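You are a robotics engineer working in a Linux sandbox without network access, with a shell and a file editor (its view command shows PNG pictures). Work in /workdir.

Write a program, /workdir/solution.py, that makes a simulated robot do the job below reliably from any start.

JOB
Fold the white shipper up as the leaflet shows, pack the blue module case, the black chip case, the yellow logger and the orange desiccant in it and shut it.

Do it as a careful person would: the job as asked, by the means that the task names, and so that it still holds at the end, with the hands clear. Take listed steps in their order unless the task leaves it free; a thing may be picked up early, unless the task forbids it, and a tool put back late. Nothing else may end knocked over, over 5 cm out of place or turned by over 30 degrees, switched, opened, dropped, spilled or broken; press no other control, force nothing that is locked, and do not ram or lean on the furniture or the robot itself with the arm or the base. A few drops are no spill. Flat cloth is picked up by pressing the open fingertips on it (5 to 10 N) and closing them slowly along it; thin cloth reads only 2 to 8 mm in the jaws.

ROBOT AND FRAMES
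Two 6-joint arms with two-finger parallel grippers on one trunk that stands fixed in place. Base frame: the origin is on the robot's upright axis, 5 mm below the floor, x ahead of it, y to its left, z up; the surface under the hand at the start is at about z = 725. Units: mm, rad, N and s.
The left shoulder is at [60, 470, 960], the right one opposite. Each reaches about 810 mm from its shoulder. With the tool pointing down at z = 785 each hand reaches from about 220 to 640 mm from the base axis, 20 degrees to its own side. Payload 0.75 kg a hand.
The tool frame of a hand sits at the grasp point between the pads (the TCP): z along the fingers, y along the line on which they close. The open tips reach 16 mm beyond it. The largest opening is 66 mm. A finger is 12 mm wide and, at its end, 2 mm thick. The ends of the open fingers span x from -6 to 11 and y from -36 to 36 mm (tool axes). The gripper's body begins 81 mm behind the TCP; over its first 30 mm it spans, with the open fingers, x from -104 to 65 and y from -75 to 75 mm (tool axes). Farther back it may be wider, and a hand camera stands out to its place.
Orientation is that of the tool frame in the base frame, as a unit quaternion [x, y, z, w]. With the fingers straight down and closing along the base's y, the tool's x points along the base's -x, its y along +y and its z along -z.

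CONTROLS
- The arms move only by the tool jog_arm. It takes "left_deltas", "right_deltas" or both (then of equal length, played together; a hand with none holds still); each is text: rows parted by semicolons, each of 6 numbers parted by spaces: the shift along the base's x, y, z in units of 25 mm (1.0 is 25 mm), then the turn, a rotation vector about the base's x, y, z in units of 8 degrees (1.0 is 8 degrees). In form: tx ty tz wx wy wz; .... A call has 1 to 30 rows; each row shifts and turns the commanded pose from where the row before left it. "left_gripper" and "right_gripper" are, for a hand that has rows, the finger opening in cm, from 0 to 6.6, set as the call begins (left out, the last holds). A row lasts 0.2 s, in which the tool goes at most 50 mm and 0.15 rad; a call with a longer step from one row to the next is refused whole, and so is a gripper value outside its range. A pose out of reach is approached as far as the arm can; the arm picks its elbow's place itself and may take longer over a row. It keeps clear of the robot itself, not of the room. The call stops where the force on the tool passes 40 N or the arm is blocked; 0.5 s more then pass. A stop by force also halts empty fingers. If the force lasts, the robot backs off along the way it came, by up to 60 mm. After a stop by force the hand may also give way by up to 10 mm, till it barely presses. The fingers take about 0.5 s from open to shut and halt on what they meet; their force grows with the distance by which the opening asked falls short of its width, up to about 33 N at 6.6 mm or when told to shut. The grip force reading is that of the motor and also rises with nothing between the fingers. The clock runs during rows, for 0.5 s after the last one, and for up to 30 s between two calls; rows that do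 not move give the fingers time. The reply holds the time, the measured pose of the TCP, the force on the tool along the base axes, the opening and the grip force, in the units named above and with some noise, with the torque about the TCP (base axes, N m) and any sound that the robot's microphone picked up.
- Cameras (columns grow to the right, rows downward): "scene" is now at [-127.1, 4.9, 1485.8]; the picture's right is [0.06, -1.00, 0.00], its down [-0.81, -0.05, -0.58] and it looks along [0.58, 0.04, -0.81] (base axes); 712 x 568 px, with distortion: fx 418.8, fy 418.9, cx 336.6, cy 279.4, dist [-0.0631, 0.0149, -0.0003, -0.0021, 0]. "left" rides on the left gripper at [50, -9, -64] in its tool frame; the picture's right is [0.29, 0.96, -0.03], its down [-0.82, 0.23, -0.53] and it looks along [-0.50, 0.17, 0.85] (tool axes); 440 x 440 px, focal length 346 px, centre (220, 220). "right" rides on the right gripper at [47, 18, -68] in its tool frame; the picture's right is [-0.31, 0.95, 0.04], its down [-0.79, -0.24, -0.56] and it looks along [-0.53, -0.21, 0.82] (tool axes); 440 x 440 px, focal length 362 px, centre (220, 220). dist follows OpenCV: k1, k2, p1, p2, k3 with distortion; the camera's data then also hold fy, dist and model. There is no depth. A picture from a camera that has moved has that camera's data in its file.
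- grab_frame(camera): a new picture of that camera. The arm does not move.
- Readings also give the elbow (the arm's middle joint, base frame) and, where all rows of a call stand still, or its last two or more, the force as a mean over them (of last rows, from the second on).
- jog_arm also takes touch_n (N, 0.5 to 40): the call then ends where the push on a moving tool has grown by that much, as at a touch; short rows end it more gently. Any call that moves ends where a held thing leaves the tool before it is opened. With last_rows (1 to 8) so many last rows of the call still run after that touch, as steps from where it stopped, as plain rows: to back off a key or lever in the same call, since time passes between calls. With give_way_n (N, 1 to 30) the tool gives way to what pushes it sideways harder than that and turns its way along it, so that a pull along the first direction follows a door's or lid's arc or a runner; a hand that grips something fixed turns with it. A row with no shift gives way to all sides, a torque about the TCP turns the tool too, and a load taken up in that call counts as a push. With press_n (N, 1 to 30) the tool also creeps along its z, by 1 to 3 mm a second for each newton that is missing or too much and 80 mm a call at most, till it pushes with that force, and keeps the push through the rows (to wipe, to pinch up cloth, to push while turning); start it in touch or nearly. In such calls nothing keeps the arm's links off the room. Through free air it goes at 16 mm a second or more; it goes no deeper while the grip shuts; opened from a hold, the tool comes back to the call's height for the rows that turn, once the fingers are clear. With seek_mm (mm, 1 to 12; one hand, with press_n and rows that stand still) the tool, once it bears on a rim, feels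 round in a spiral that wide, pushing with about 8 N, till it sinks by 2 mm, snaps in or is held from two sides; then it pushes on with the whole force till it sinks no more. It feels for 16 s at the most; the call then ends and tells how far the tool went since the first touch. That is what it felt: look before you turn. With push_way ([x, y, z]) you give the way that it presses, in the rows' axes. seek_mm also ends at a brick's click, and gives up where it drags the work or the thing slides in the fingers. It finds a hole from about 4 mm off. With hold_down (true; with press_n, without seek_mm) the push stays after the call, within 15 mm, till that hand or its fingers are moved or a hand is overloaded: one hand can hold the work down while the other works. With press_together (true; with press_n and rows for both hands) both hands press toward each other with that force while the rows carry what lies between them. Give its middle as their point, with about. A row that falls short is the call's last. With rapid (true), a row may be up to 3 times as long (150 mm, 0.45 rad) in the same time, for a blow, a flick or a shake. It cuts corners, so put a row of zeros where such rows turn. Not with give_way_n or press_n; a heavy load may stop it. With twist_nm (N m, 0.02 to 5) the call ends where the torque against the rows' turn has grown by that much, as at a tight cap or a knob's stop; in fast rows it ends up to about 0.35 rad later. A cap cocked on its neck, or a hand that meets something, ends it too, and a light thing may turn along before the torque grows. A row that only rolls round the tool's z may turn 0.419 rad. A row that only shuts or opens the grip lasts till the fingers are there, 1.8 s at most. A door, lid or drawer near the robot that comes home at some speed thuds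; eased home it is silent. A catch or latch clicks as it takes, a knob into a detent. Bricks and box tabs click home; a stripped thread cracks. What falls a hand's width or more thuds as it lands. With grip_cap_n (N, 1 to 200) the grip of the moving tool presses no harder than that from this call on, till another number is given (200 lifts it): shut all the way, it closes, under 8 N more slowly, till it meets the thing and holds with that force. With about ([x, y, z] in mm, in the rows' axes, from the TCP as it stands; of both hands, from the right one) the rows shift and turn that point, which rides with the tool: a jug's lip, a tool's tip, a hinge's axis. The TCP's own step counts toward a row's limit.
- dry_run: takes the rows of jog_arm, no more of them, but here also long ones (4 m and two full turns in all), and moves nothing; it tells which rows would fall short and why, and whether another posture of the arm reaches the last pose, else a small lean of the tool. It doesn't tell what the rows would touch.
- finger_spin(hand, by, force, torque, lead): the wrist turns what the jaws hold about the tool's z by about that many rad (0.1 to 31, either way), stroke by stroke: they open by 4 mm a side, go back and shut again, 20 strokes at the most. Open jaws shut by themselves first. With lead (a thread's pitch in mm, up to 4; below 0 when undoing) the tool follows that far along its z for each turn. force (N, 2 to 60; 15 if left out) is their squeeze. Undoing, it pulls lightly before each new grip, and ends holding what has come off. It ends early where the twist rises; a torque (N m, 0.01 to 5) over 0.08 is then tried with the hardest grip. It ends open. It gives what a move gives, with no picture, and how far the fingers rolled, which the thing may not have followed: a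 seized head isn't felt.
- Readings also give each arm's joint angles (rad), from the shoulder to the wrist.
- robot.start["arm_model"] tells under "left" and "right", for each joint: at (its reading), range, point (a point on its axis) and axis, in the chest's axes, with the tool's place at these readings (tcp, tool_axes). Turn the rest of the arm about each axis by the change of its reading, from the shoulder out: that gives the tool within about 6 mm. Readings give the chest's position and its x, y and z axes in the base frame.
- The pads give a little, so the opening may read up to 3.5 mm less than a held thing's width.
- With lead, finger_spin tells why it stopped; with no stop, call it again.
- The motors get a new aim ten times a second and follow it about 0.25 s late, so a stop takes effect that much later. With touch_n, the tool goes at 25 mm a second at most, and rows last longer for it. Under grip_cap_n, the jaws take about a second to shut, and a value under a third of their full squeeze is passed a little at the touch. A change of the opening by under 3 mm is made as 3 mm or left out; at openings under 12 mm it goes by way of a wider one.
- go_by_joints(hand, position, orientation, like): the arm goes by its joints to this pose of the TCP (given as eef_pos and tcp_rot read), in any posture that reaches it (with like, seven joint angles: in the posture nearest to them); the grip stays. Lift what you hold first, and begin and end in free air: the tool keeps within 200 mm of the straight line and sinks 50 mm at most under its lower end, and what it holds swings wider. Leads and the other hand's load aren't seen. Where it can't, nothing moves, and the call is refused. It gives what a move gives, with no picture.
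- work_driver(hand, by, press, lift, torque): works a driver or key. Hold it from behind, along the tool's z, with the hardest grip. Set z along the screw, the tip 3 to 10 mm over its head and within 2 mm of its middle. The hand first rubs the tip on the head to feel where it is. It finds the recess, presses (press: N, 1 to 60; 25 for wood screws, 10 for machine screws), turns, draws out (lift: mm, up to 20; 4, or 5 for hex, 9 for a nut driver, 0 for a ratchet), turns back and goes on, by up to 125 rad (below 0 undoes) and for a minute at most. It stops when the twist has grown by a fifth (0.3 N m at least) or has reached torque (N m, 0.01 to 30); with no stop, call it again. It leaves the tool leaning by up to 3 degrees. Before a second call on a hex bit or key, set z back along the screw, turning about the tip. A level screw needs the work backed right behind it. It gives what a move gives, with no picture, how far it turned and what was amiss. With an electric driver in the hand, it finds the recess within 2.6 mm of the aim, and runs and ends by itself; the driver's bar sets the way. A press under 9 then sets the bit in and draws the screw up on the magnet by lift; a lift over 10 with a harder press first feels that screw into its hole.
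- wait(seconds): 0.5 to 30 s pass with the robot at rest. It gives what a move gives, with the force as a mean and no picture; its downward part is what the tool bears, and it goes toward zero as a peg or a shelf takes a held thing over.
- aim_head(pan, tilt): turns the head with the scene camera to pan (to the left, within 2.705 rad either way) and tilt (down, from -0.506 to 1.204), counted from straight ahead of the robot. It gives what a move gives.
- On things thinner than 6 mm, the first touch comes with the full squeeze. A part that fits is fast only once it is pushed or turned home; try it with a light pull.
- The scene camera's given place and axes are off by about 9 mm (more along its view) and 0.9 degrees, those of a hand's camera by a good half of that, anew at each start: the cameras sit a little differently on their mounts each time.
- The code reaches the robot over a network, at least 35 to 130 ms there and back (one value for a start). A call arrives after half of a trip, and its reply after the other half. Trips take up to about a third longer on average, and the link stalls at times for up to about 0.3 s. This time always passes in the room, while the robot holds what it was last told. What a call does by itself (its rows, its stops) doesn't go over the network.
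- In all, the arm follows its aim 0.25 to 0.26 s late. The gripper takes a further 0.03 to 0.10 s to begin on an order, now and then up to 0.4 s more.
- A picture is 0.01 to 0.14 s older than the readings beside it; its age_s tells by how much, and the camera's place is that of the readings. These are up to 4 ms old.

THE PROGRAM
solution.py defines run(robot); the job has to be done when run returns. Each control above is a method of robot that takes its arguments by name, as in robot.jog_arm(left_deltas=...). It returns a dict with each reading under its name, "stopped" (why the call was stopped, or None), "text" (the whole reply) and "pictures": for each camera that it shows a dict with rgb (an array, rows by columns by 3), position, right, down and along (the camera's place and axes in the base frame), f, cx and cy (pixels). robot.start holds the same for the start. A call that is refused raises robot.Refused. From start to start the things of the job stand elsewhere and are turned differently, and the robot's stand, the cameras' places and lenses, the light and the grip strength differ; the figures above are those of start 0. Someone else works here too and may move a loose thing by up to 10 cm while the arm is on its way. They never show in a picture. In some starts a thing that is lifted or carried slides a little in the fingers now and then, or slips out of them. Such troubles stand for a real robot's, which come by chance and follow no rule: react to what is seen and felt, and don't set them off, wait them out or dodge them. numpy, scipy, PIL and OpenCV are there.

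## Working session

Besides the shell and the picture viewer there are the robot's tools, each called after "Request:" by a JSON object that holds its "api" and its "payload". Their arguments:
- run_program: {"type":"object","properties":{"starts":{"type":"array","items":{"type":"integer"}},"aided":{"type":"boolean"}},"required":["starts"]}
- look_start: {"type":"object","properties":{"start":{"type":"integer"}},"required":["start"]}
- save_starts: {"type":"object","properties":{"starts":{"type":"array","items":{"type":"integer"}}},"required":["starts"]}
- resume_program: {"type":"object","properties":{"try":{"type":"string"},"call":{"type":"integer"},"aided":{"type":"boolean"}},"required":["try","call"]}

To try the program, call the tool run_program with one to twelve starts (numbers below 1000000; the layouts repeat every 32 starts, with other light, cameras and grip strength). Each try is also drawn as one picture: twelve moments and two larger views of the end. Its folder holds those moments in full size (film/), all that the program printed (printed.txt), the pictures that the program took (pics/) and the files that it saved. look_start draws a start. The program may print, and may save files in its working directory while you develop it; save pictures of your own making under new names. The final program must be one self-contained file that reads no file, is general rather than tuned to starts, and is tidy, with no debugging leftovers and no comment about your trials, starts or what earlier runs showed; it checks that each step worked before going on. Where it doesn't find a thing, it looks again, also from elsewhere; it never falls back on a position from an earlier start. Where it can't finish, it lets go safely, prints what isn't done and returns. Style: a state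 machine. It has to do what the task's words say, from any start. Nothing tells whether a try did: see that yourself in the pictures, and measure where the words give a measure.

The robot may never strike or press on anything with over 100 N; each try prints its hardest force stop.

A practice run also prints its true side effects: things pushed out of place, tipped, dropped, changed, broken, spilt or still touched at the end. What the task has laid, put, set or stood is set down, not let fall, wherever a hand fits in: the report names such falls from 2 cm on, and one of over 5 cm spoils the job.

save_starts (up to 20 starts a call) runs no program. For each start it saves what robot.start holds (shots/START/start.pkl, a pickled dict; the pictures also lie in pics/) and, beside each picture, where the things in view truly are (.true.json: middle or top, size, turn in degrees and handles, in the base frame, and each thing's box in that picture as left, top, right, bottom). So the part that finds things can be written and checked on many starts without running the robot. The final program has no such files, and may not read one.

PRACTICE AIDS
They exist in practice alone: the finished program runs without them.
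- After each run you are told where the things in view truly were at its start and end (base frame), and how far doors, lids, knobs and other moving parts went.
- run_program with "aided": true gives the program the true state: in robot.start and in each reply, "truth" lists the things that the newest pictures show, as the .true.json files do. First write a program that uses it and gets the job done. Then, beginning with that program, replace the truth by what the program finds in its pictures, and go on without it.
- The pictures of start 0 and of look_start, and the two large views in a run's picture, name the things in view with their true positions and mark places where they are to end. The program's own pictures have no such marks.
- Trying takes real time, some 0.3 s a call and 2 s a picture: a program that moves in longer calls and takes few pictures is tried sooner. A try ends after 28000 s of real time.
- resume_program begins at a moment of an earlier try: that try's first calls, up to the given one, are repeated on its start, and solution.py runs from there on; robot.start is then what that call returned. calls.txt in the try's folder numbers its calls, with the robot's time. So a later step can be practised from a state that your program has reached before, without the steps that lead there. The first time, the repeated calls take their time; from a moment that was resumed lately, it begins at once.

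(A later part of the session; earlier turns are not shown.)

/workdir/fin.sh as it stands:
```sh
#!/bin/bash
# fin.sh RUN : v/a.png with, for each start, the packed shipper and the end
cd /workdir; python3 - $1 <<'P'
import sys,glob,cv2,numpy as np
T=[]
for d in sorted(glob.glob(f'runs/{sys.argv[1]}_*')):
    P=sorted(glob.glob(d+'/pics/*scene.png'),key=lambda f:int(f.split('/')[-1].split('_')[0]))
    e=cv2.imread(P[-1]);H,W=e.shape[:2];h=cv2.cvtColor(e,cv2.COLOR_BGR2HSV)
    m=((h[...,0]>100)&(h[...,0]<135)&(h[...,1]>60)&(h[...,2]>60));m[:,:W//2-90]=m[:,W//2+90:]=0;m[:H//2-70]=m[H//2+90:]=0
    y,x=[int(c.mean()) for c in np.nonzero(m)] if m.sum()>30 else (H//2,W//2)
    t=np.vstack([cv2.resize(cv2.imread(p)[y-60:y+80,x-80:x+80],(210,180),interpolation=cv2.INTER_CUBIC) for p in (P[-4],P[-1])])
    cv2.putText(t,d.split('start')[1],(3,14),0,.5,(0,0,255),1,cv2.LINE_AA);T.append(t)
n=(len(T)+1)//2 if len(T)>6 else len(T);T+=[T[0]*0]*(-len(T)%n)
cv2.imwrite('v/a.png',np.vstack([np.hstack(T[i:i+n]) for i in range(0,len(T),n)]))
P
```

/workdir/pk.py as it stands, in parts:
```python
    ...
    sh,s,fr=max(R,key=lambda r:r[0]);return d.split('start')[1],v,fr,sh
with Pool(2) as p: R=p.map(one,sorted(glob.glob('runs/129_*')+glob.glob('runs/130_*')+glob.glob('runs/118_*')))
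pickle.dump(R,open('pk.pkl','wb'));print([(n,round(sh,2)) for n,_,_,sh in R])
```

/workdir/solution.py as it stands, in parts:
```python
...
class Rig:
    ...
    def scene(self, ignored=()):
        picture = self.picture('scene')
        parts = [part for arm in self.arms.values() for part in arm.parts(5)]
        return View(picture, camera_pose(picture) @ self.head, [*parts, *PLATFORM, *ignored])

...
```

View /workdir/v/a.png

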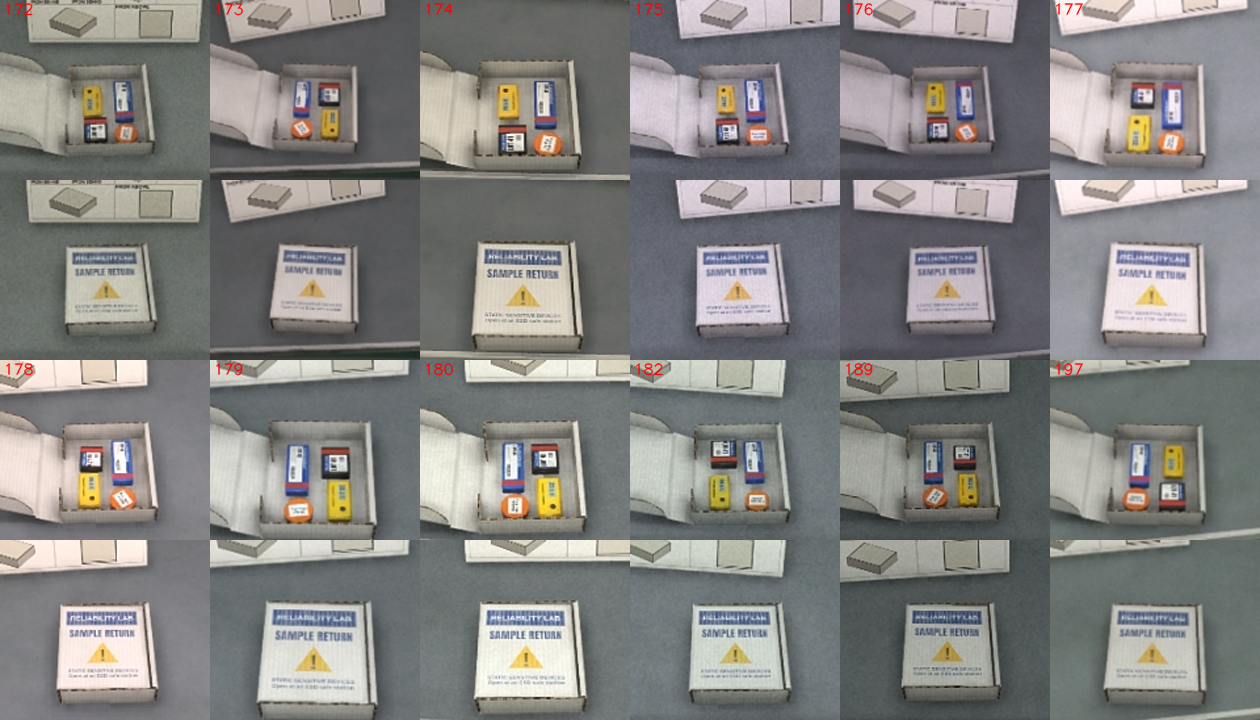

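View /workdir/runs/131_start179/film.png

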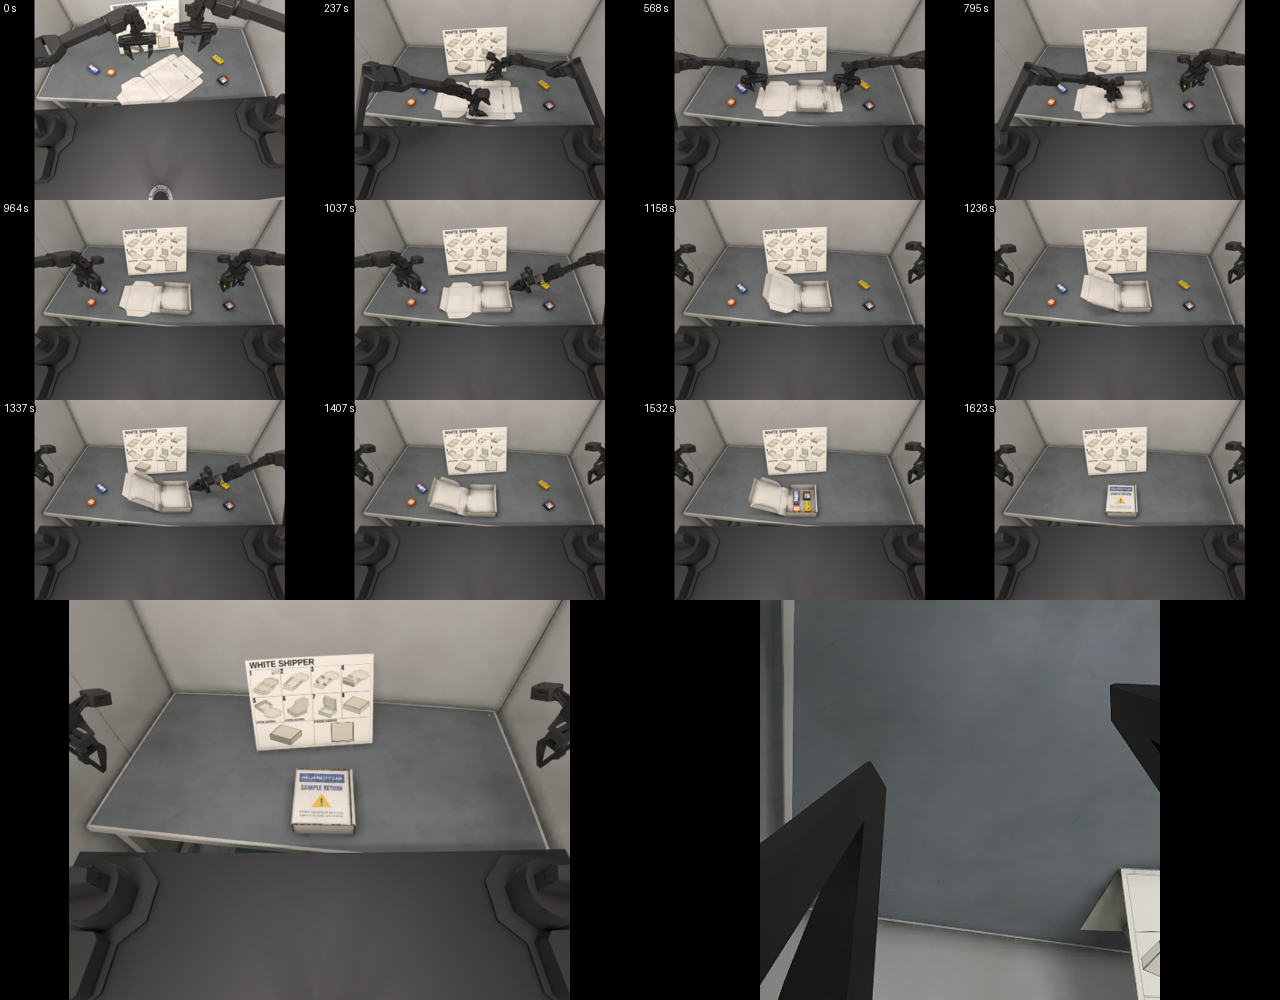

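Request:
{"api": "run_program", "payload": {"starts": [202,219,220,192,193,201]}}

```text
start 202: the program ran to its end; ended at 1327 s after 530 calls; force stops 0; side effects: none; picture: runs/132_start202/film.png
truly, at the start (base frame, mm): white shipper middle [477.0, 22.0, 716.0], turned 179.0 degrees; blue module case middle [531.0, 472.0, 723.0], turned 70.0 degrees; white shipper inside top [477.0, 20.0, 717.0], turned 179.0 degrees; black chip case middle [321.0, -405.0, 723.0], turned -74.0 degrees; yellow logger middle [259.0, -496.0, 723.0], turned -22.0 degrees; orange desiccant middle [506.0, 309.0, 724.0], turned 175.0 degrees; white shipper right lid wing middle [357.0, -197.0, 716.0], turned to 0.0 degrees (shut 90.0, open 0.0); white shipper lid middle [473.0, -196.0, 716.0], turned to 0.0 degrees (shut 90.0, open 0.0); white shipper right back ear middle [349.0, -87.0, 716.0], turned to 0.0 degrees (shut 90.0, open 0.0); white shipper back wall middle [475.0, -90.0, 716.0], turned to -0.0 degrees (shut 90.0, open 0.0); white shipper lid flap middle [471.0, -297.0, 716.0], turned to 0.0 degrees (shut 90.0, open 0.0); white shipper right front ear middle [353.0, 136.0, 716.0], turned to -0.0 degrees (shut 90.0, open 0.0); white shipper right side middle [351.0, 24.0, 716.0], turned to 0.0 degrees (shut 90.0, open 0.0); white shipper left lid wing middle [589.0, -201.0, 716.0], turned to 0.0 degrees (shut 90.0, open 0.0); white shipper front wall middle [479.0, 133.0, 716.0], turned to -0.0 degrees (shut 90.0, open 0.0); white shipper wall top middle [479.0, 161.0, 716.0], turned to -0.0 degrees (shut 90.0, open 0.0)
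truly, at the end (base frame, mm): orange desiccant middle [326.0, 34.0, 727.0], turned -154.0 degrees
truly, parts that move: white shipper right lid wing turns from 90 (shut) to 0 (open) degrees: 0 at the start, 0 to 149 on the way, 88.8 at the end; white shipper lid turns from 90 (shut) to 0 (open) degrees: 0 at the start, -11.5 to 94.1 on the way, 94 at the end; white shipper right back ear turns from 90 (shut) to 0 (open) degrees: 0 at the start, -27.9 to 145.1 on the way, 89.4 at the end; white shipper back wall turns from 90 (shut) to 0 (open) degrees: -0 at the start, -0.1 to 90.5 on the way, 87.5 at the end; white shipper lid flap turns from 90 (shut) to 0 (open) degrees: 0 at the start, -18.4 to 123.3 on the way, 85.7 at the end; white shipper right front ear turns from 90 (shut) to 0 (open) degrees: -0 at the start, -27.9 to 133.4 on the way, 89.6 at the end; white shipper right side turns from 90 (shut) to 0 (open) degrees: 0 at the start, 0 to 146.8 on the way, 89.6 at the end; white shipper left lid wing turns from 90 (shut) to 0 (open) degrees: 0 at the start, 0 to 161.3 on the way, 96.2 at the end

start 219: the program ran to its end; ended at 1408 s after 579 calls; force stops 0; side effects: none; picture: runs/132_start219/film.png
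truly, at the start (base frame, mm): white shipper middle [399.0, 141.0, 720.0], turned 143.0 degrees; blue module case middle [477.0, 390.0, 727.0], turned 20.0 degrees; white shipper inside top [398.0, 139.0, 722.0], turned 143.0 degrees; black chip case middle [350.0, 388.0, 727.0], turned -94.0 degrees; yellow logger middle [456.0, -342.0, 728.0], turned -169.0 degrees; orange desiccant middle [302.0, -281.0, 729.0], turned -94.0 degrees; white shipper right front ear middle [366.0, 306.0, 720.0], turned to -0.0 degrees (shut 90.0, open 0.0); white shipper front wall middle [466.0, 230.0, 720.0], turned to -0.0 degrees (shut 90.0, open 0.0); white shipper right side middle [298.0, 216.0, 720.0], turned to 0.0 degrees (shut 90.0, open 0.0); white shipper wall top middle [483.0, 252.0, 720.0], turned to -0.0 degrees (shut 90.0, open 0.0); white shipper inner wall middle [499.0, 274.0, 720.0], turned to -0.0 degrees (shut 90.0, open 0.0); white shipper left lid wing middle [361.0, -105.0, 720.0], turned to 0.0 degrees (shut 90.0, open 0.0); white shipper lid middle [270.0, -33.0, 720.0], turned to -0.0 degrees (shut 90.0, open 0.0); white shipper left back ear middle [434.0, -23.0, 720.0], turned to 0.0 degrees (shut 90.0, open 0.0); white shipper right back ear middle [232.0, 127.0, 720.0], turned to 0.0 degrees (shut 90.0, open 0.0); white shipper back wall middle [333.0, 52.0, 720.0], turned to -0.0 degrees (shut 90.0, open 0.0)
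truly, at the end (base frame, mm): black chip case middle [348.0, -24.0, 730.0], turned 1.0 degrees
truly, parts that move: white shipper right front ear turns from 90 (shut) to 0 (open) degrees: -0 at the start, -64.4 to 135 on the way, 89.6 at the end; white shipper front wall turns from 90 (shut) to 0 (open) degrees: -0 at the start, -0.1 to 92.8 on the way, 89.4 at the end; white shipper right side turns from 90 (shut) to 0 (open) degrees: 0 at the start, 0 to 156.9 on the way, 89.6 at the end; white shipper wall top turns from 90 (shut) to 0 (open) degrees: -0 at the start, -0.7 to 90.6 on the way, 89.5 at the end; white shipper inner wall turns from 90 (shut) to 0 (open) degrees: -0 at the start, -0 to 118.2 on the way, 89.6 at the end; white shipper left lid wing turns from 90 (shut) to 0 (open) degrees: 0 at the start, 0 to 155.7 on the way, 92.8 at the end; white shipper lid turns from 90 (shut) to 0 (open) degrees: -0 at the start, -10.5 to 94 on the way, 94 at the end; white shipper left back ear turns from 90 (shut) to 0 (open) degrees: 0 at the start, -25.8 to 148.2 on the way, 89.5 at the end

start 220: the program ran to its end; ended at 1551 s after 624 calls; force stops 0; side effects: none; picture: runs/132_start220/film.png
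truly, at the start (base frame, mm): white shipper middle [392.0, -98.0, 719.0], turned 176.0 degrees; blue module case middle [408.0, -509.0, 725.0], turned 18.0 degrees; white shipper inside top [392.0, -100.0, 720.0], turned 176.0 degrees; black chip case middle [249.0, -550.0, 727.0], turned -149.0 degrees; yellow logger middle [555.0, 170.0, 727.0], turned 21.0 degrees; orange desiccant middle [337.0, 196.0, 727.0], turned 62.0 degrees; white shipper lid middle [379.0, -315.0, 719.0], turned to 0.0 degrees (shut 90.0, open 0.0); white shipper right lid wing middle [263.0, -311.0, 719.0], turned to 0.0 degrees (shut 90.0, open 0.0); white shipper lid flap middle [372.0, -416.0, 719.0], turned to 0.0 degrees (shut 90.0, open 0.0); white shipper back wall middle [385.0, -209.0, 719.0], turned to -0.0 degrees (shut 90.0, open 0.0); white shipper left lid wing middle [494.0, -326.0, 719.0], turned to 0.0 degrees (shut 90.0, open 0.0); white shipper right back ear middle [260.0, -201.0, 719.0], turned to 0.0 degrees (shut 90.0, open 0.0); white shipper right front ear middle [274.0, 22.0, 719.0], turned to -0.0 degrees (shut 90.0, open 0.0); white shipper right side middle [267.0, -90.0, 719.0], turned to 0.0 degrees (shut 90.0, open 0.0); white shipper left back ear middle [511.0, -217.0, 719.0], turned to 0.0 degrees (shut 90.0, open 0.0); white shipper front wall middle [400.0, 13.0, 719.0], turned to -0.0 degrees (shut 90.0, open 0.0)
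truly, at the end (base frame, mm): yellow logger middle [430.0, 40.0, 730.0], turned -178.0 degrees
truly, parts that move: white shipper lid turns from 90 (shut) to 0 (open) degrees: 0 at the start, -22.3 to 93.7 on the way, 93.7 at the end; white shipper right lid wing turns from 90 (shut) to 0 (open) degrees: 0 at the start, 0 to 153.7 on the way, 91.9 at the end; white shipper lid flap turns from 90 (shut) to 0 (open) degrees: 0 at the start, -15 to 122.2 on the way, 86 at the end; white shipper back wall turns from 90 (shut) to 0 (open) degrees: -0 at the start, -0.3 to 90.5 on the way, 87.5 at the end; white shipper left lid wing turns from 90 (shut) to 0 (open) degrees: 0 at the start, -0.7 to 146.1 on the way, 87.8 at the end; white shipper right back ear turns from 90 (shut) to 0 (open) degrees: 0 at the start, -71.7 to 150.9 on the way, 89.4 at the end; white shipper right front ear turns from 90 (shut) to 0 (open) degrees: -0 at the start, -71.7 to 131.9 on the way, 89.6 at the end; white shipper right side turns from 90 (shut) to 0 (open) degrees: 0 at the start, 0 to 158.7 on the way, 89.6 at the end
pack: the yellow logger is not in the jaws

start 192: the program ran to its end; ended at 1324 s after 530 calls; force stops 0; side effects: none; picture: runs/132_start192/film.png
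truly, at the start (base frame, mm): white shipper middle [369.0, -32.0, 726.0], turned 9.0 degrees; blue module case middle [428.0, -376.0, 733.0], turned 161.0 degrees; white shipper inside top [369.0, -30.0, 728.0], turned 9.0 degrees; black chip case middle [675.0, 209.0, 734.0], turned -13.0 degrees; yellow logger middle [284.0, -324.0, 734.0], turned -10.0 degrees; orange desiccant middle [325.0, 382.0, 735.0], turned 145.0 degrees; white shipper lid middle [335.0, 182.0, 726.0], turned to -0.0 degrees (shut 90.0, open 0.0); white shipper right lid wing middle [449.0, 204.0, 726.0], turned to 0.0 degrees (shut 90.0, open 0.0); white shipper back wall middle [352.0, 78.0, 726.0], turned to -0.0 degrees (shut 90.0, open 0.0); white shipper right back ear middle [476.0, 97.0, 726.0], turned to 0.0 degrees (shut 90.0, open 0.0); white shipper inner wall middle [395.0, -197.0, 726.0], turned to -0.0 degrees (shut 90.0, open 0.0); white shipper lid flap middle [319.0, 283.0, 726.0], turned to 0.0 degrees (shut 90.0, open 0.0); white shipper wall top middle [391.0, -170.0, 726.0], turned to -0.0 degrees (shut 90.0, open 0.0); white shipper front wall middle [386.0, -142.0, 726.0], turned to -0.0 degrees (shut 90.0, open 0.0); white shipper left front ear middle [262.0, -163.0, 726.0], turned to -0.0 degrees (shut 90.0, open 0.0); white shipper left lid wing middle [220.0, 167.0, 726.0], turned to 0.0 degrees (shut 90.0, open 0.0)
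truly, at the end (base frame, mm): black chip case middle [441.0, 28.0, 737.0], turned 1.0 degrees
truly, parts that move: white shipper lid turns from 90 (shut) to 0 (open) degrees: -0 at the start, -9.2 to 93.4 on the way, 93.4 at the end; white shipper right lid wing turns from 90 (shut) to 0 (open) degrees: 0 at the start, 0 to 161.4 on the way, 96.3 at the end; white shipper back wall turns from 90 (shut) to 0 (open) degrees: -0 at the start, -0.8 to 90.5 on the way, 88.2 at the end; white shipper right back ear turns from 90 (shut) to 0 (open) degrees: 0 at the start, -22 to 165.9 on the way, 95.3 at the end; white shipper inner wall turns from 90 (shut) to 0 (open) degrees: -0 at the start, -0 to 119.1 on the way, 89.9 at the end; white shipper lid flap turns from 90 (shut) to 0 (open) degrees: 0 at the start, -18.1 to 121.2 on the way, 86.5 at the end; white shipper wall top turns from 90 (shut) to 0 (open) degrees: -0 at the start, -1.5 to 90.8 on the way, 89.3 at the end; white shipper front wall turns from 90 (shut) to 0 (open) degrees: -0 at the start, -0.1 to 92.8 on the way, 89.4 at the end

start 193: the program ran to its end; ended at 1408 s after 556 calls; force stops 0; side effects: none; picture: runs/132_start193/film.png
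truly, at the start (base frame, mm): white shipper middle [417.0, -49.0, 723.0], turned -15.0 degrees; blue module case middle [543.0, 409.0, 729.0], turned 127.0 degrees; white shipper inside top [418.0, -48.0, 724.0], turned -15.0 degrees; black chip case middle [328.0, 369.0, 730.0], turned -92.0 degrees; yellow logger middle [348.0, -454.0, 730.0], turned 32.0 degrees; orange desiccant middle [423.0, -309.0, 730.0], turned 84.0 degrees; white shipper left lid wing middle [361.0, 193.0, 723.0], turned to 0.0 degrees (shut 90.0, open 0.0); white shipper left back ear middle [323.0, 90.0, 723.0], turned to 0.0 degrees (shut 90.0, open 0.0); white shipper lid middle [472.0, 161.0, 723.0], turned to 0.0 degrees (shut 90.0, open 0.0); white shipper back wall middle [445.0, 58.0, 723.0], turned to -0.0 degrees (shut 90.0, open 0.0); white shipper right front ear middle [511.0, -190.0, 723.0], turned to -0.0 degrees (shut 90.0, open 0.0); white shipper inner wall middle [375.0, -211.0, 723.0], turned to -0.0 degrees (shut 90.0, open 0.0); white shipper wall top middle [382.0, -184.0, 723.0], turned to -0.0 degrees (shut 90.0, open 0.0); white shipper front wall middle [389.0, -157.0, 723.0], turned to -0.0 degrees (shut 90.0, open 0.0); white shipper lid flap middle [498.0, 259.0, 723.0], turned to 0.0 degrees (shut 90.0, open 0.0); white shipper left side middle [295.0, -18.0, 723.0], turned to 0.0 degrees (shut 90.0, open 0.0)
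truly, at the end (base frame, mm): black chip case middle [350.0, -27.0, 733.0], turned 3.0 degrees
truly, parts that move: white shipper left lid wing turns from 90 (shut) to 0 (open) degrees: 0 at the start, 0 to 148.3 on the way, 87.9 at the end; white shipper left back ear turns from 90 (shut) to 0 (open) degrees: 0 at the start, -29.1 to 147.5 on the way, 89.4 at the end; white shipper lid turns from 90 (shut) to 0 (open) degrees: 0 at the start, -14.7 to 94 on the way, 94 at the end; white shipper back wall turns from 90 (shut) to 0 (open) degrees: -0 at the start, -0.5 to 90.5 on the way, 87.6 at the end; white shipper right front ear turns from 90 (shut) to 0 (open) degrees: -0 at the start, -28.3 to 134.4 on the way, 89.6 at the end; white shipper inner wall turns from 90 (shut) to 0 (open) degrees: -0 at the start, -0 to 115.7 on the way, 88 at the end; white shipper wall top turns from 90 (shut) to 0 (open) degrees: -0 at the start, -0.6 to 91.4 on the way, 91.1 at the end; white shipper front wall turns from 90 (shut) to 0 (open) degrees: -0 at the start, -0.2 to 91.9 on the way, 89.4 at the end

start 201: the program ran to its end; ended at 1403 s after 565 calls; force stops 0; side effects: none; picture: runs/132_start201/film.png
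truly, at the start (base frame, mm): white shipper middle [411.0, -48.0, 721.0], turned 2.0 degrees; blue module case middle [406.0, 456.0, 728.0], turned 25.0 degrees; white shipper inside top [411.0, -47.0, 722.0], turned 2.0 degrees; black chip case middle [479.0, -404.0, 728.0], turned 137.0 degrees; yellow logger middle [465.0, 384.0, 728.0], turned 12.0 degrees; orange desiccant middle [338.0, -381.0, 728.0], turned 18.0 degrees; white shipper left back ear middle [281.0, 58.0, 721.0], turned to 0.0 degrees (shut 90.0, open 0.0); white shipper left lid wing middle [287.0, 168.0, 721.0], turned to 0.0 degrees (shut 90.0, open 0.0); white shipper back wall middle [407.0, 63.0, 721.0], turned to -0.0 degrees (shut 90.0, open 0.0); white shipper lid middle [403.0, 169.0, 721.0], turned to 0.0 degrees (shut 90.0, open 0.0); white shipper left front ear middle [289.0, -165.0, 721.0], turned to -0.0 degrees (shut 90.0, open 0.0); white shipper left side middle [285.0, -53.0, 721.0], turned to 0.0 degrees (shut 90.0, open 0.0); white shipper front wall middle [415.0, -159.0, 721.0], turned to -0.0 degrees (shut 90.0, open 0.0); white shipper wall top middle [416.0, -187.0, 721.0], turned to -0.0 degrees (shut 90.0, open 0.0); white shipper inner wall middle [417.0, -215.0, 721.0], turned to -0.0 degrees (shut 90.0, open 0.0); white shipper lid flap middle [400.0, 270.0, 721.0], turned to 0.0 degrees (shut 90.0, open 0.0)
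truly, at the end (base frame, mm): yellow logger middle [347.0, -41.0, 731.0], turned 178.0 degrees
truly, parts that move: white shipper left back ear turns from 90 (shut) to 0 (open) degrees: 0 at the start, -28 to 148.7 on the way, 89.5 at the end; white shipper left lid wing turns from 90 (shut) to 0 (open) degrees: 0 at the start, -0.3 to 148.8 on the way, 88.5 at the end; white shipper back wall turns from 90 (shut) to 0 (open) degrees: -0 at the start, -0.5 to 90.5 on the way, 87.9 at the end; white shipper lid turns from 90 (shut) to 0 (open) degrees: 0 at the start, -13 to 94.5 on the way, 94.4 at the end; white shipper left front ear turns from 90 (shut) to 0 (open) degrees: -0 at the start, -28.1 to 137.2 on the way, 89.6 at the end; white shipper left side turns from 90 (shut) to 0 (open) degrees: 0 at the start, 0 to 146.8 on the way, 89.6 at the end; white shipper front wall turns from 90 (shut) to 0 (open) degrees: -0 at the start, -0.1 to 93.6 on the way, 89.4 at the end; white shipper wall top turns from 90 (shut) to 0 (open) degrees: -0 at the start, -0.4 to 91.4 on the way, 91.1 at the end
```

```bash
cd /workdir; ./fin.sh 132; cmp solution.py runs/132_start201/solution.py && cmp solution.py runs/131_start172/solution.py && echo unchanged; grep -n "^import\|^from\|open(" solution.py; python3 - <<'P'
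import glob,cv2,numpy as np
D={}
for d in sorted(glob.glob('runs/129_*')+glob.glob('runs/13[012]_*')): D[int(d.split('start')[1])%32]=d
T=[]
for k in sorted(D):
    e=cv2.imread(sorted(glob.glob(D[k]+'/pics/*scene.png'),key=lambda f:int(f.split('/')[-1].split('_')[0]))[-1])
    g=cv2.cvtColor(e,cv2.COLOR_BGR2GRAY).astype(np.float32);b=cv2.GaussianBlur(g,(0,0),.8);s=cv2.boxFilter(np.abs(b-cv2.GaussianBlur(g,(0,0),2)).clip(0,8),-1,(130,100));s[255:]=0;s[:,:170]=0;s[:,-170:]=0
    y,x=np.unravel_index(s.argmax(),s.shape);t=cv2.resize(e[max(0,y-70):y+70,x-90:x+90],(190,148));cv2.putText(t,str(k),(2,144),0,.45,(0,0,255),1);T.append(t)
print(len(T));cv2.imwrite('v/b.png',np.vstack([np.hstack(T[i:i+8]) for i in range(0,32,8)]))
P
```

```text
unchanged
8:import itertools
9:import re
10:from collections import Counter, namedtuple
11:from contextlib import contextmanager, suppress
12:from copy import copy
13:from functools import partial
15:import cv2
16:import numpy as np
17:from scipy.ndimage import map_coordinates, maximum_filter1d
18:from scipy.optimize import brentq, least_squares
19:from scipy.spatial.transform import Rotation
32
```

View /workdir/v/a.png

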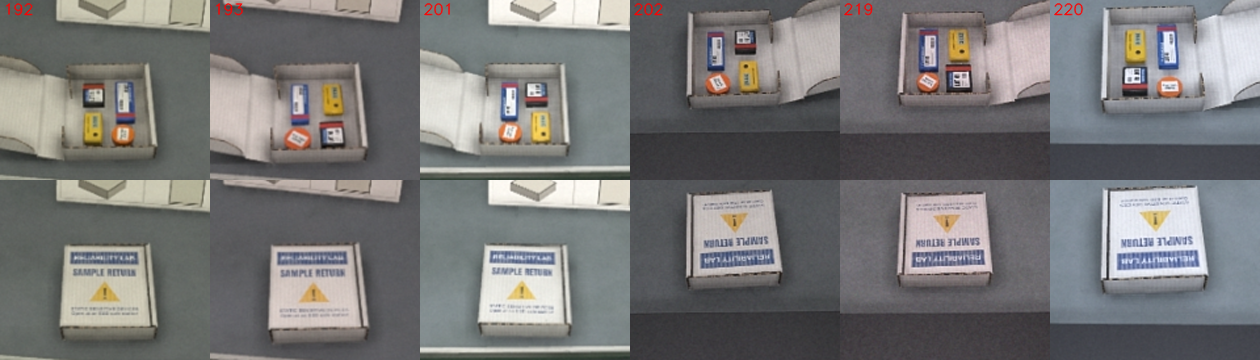

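View /workdir/v/b.png

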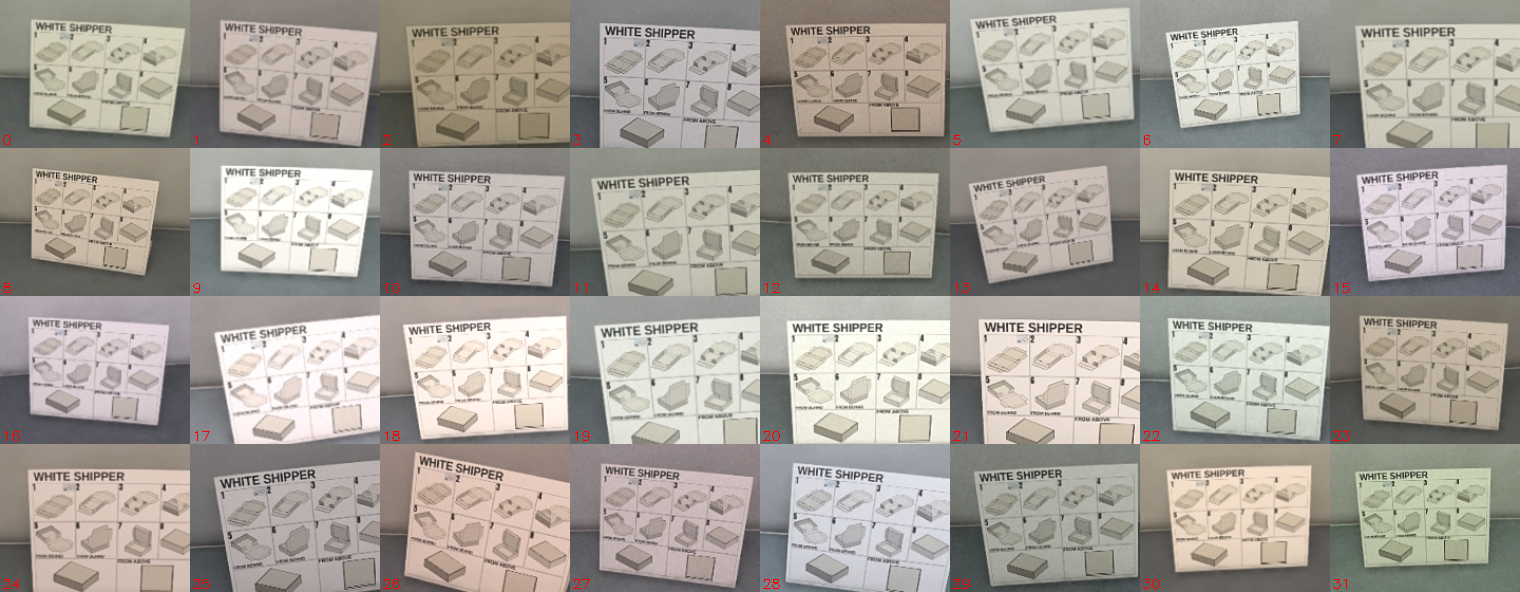

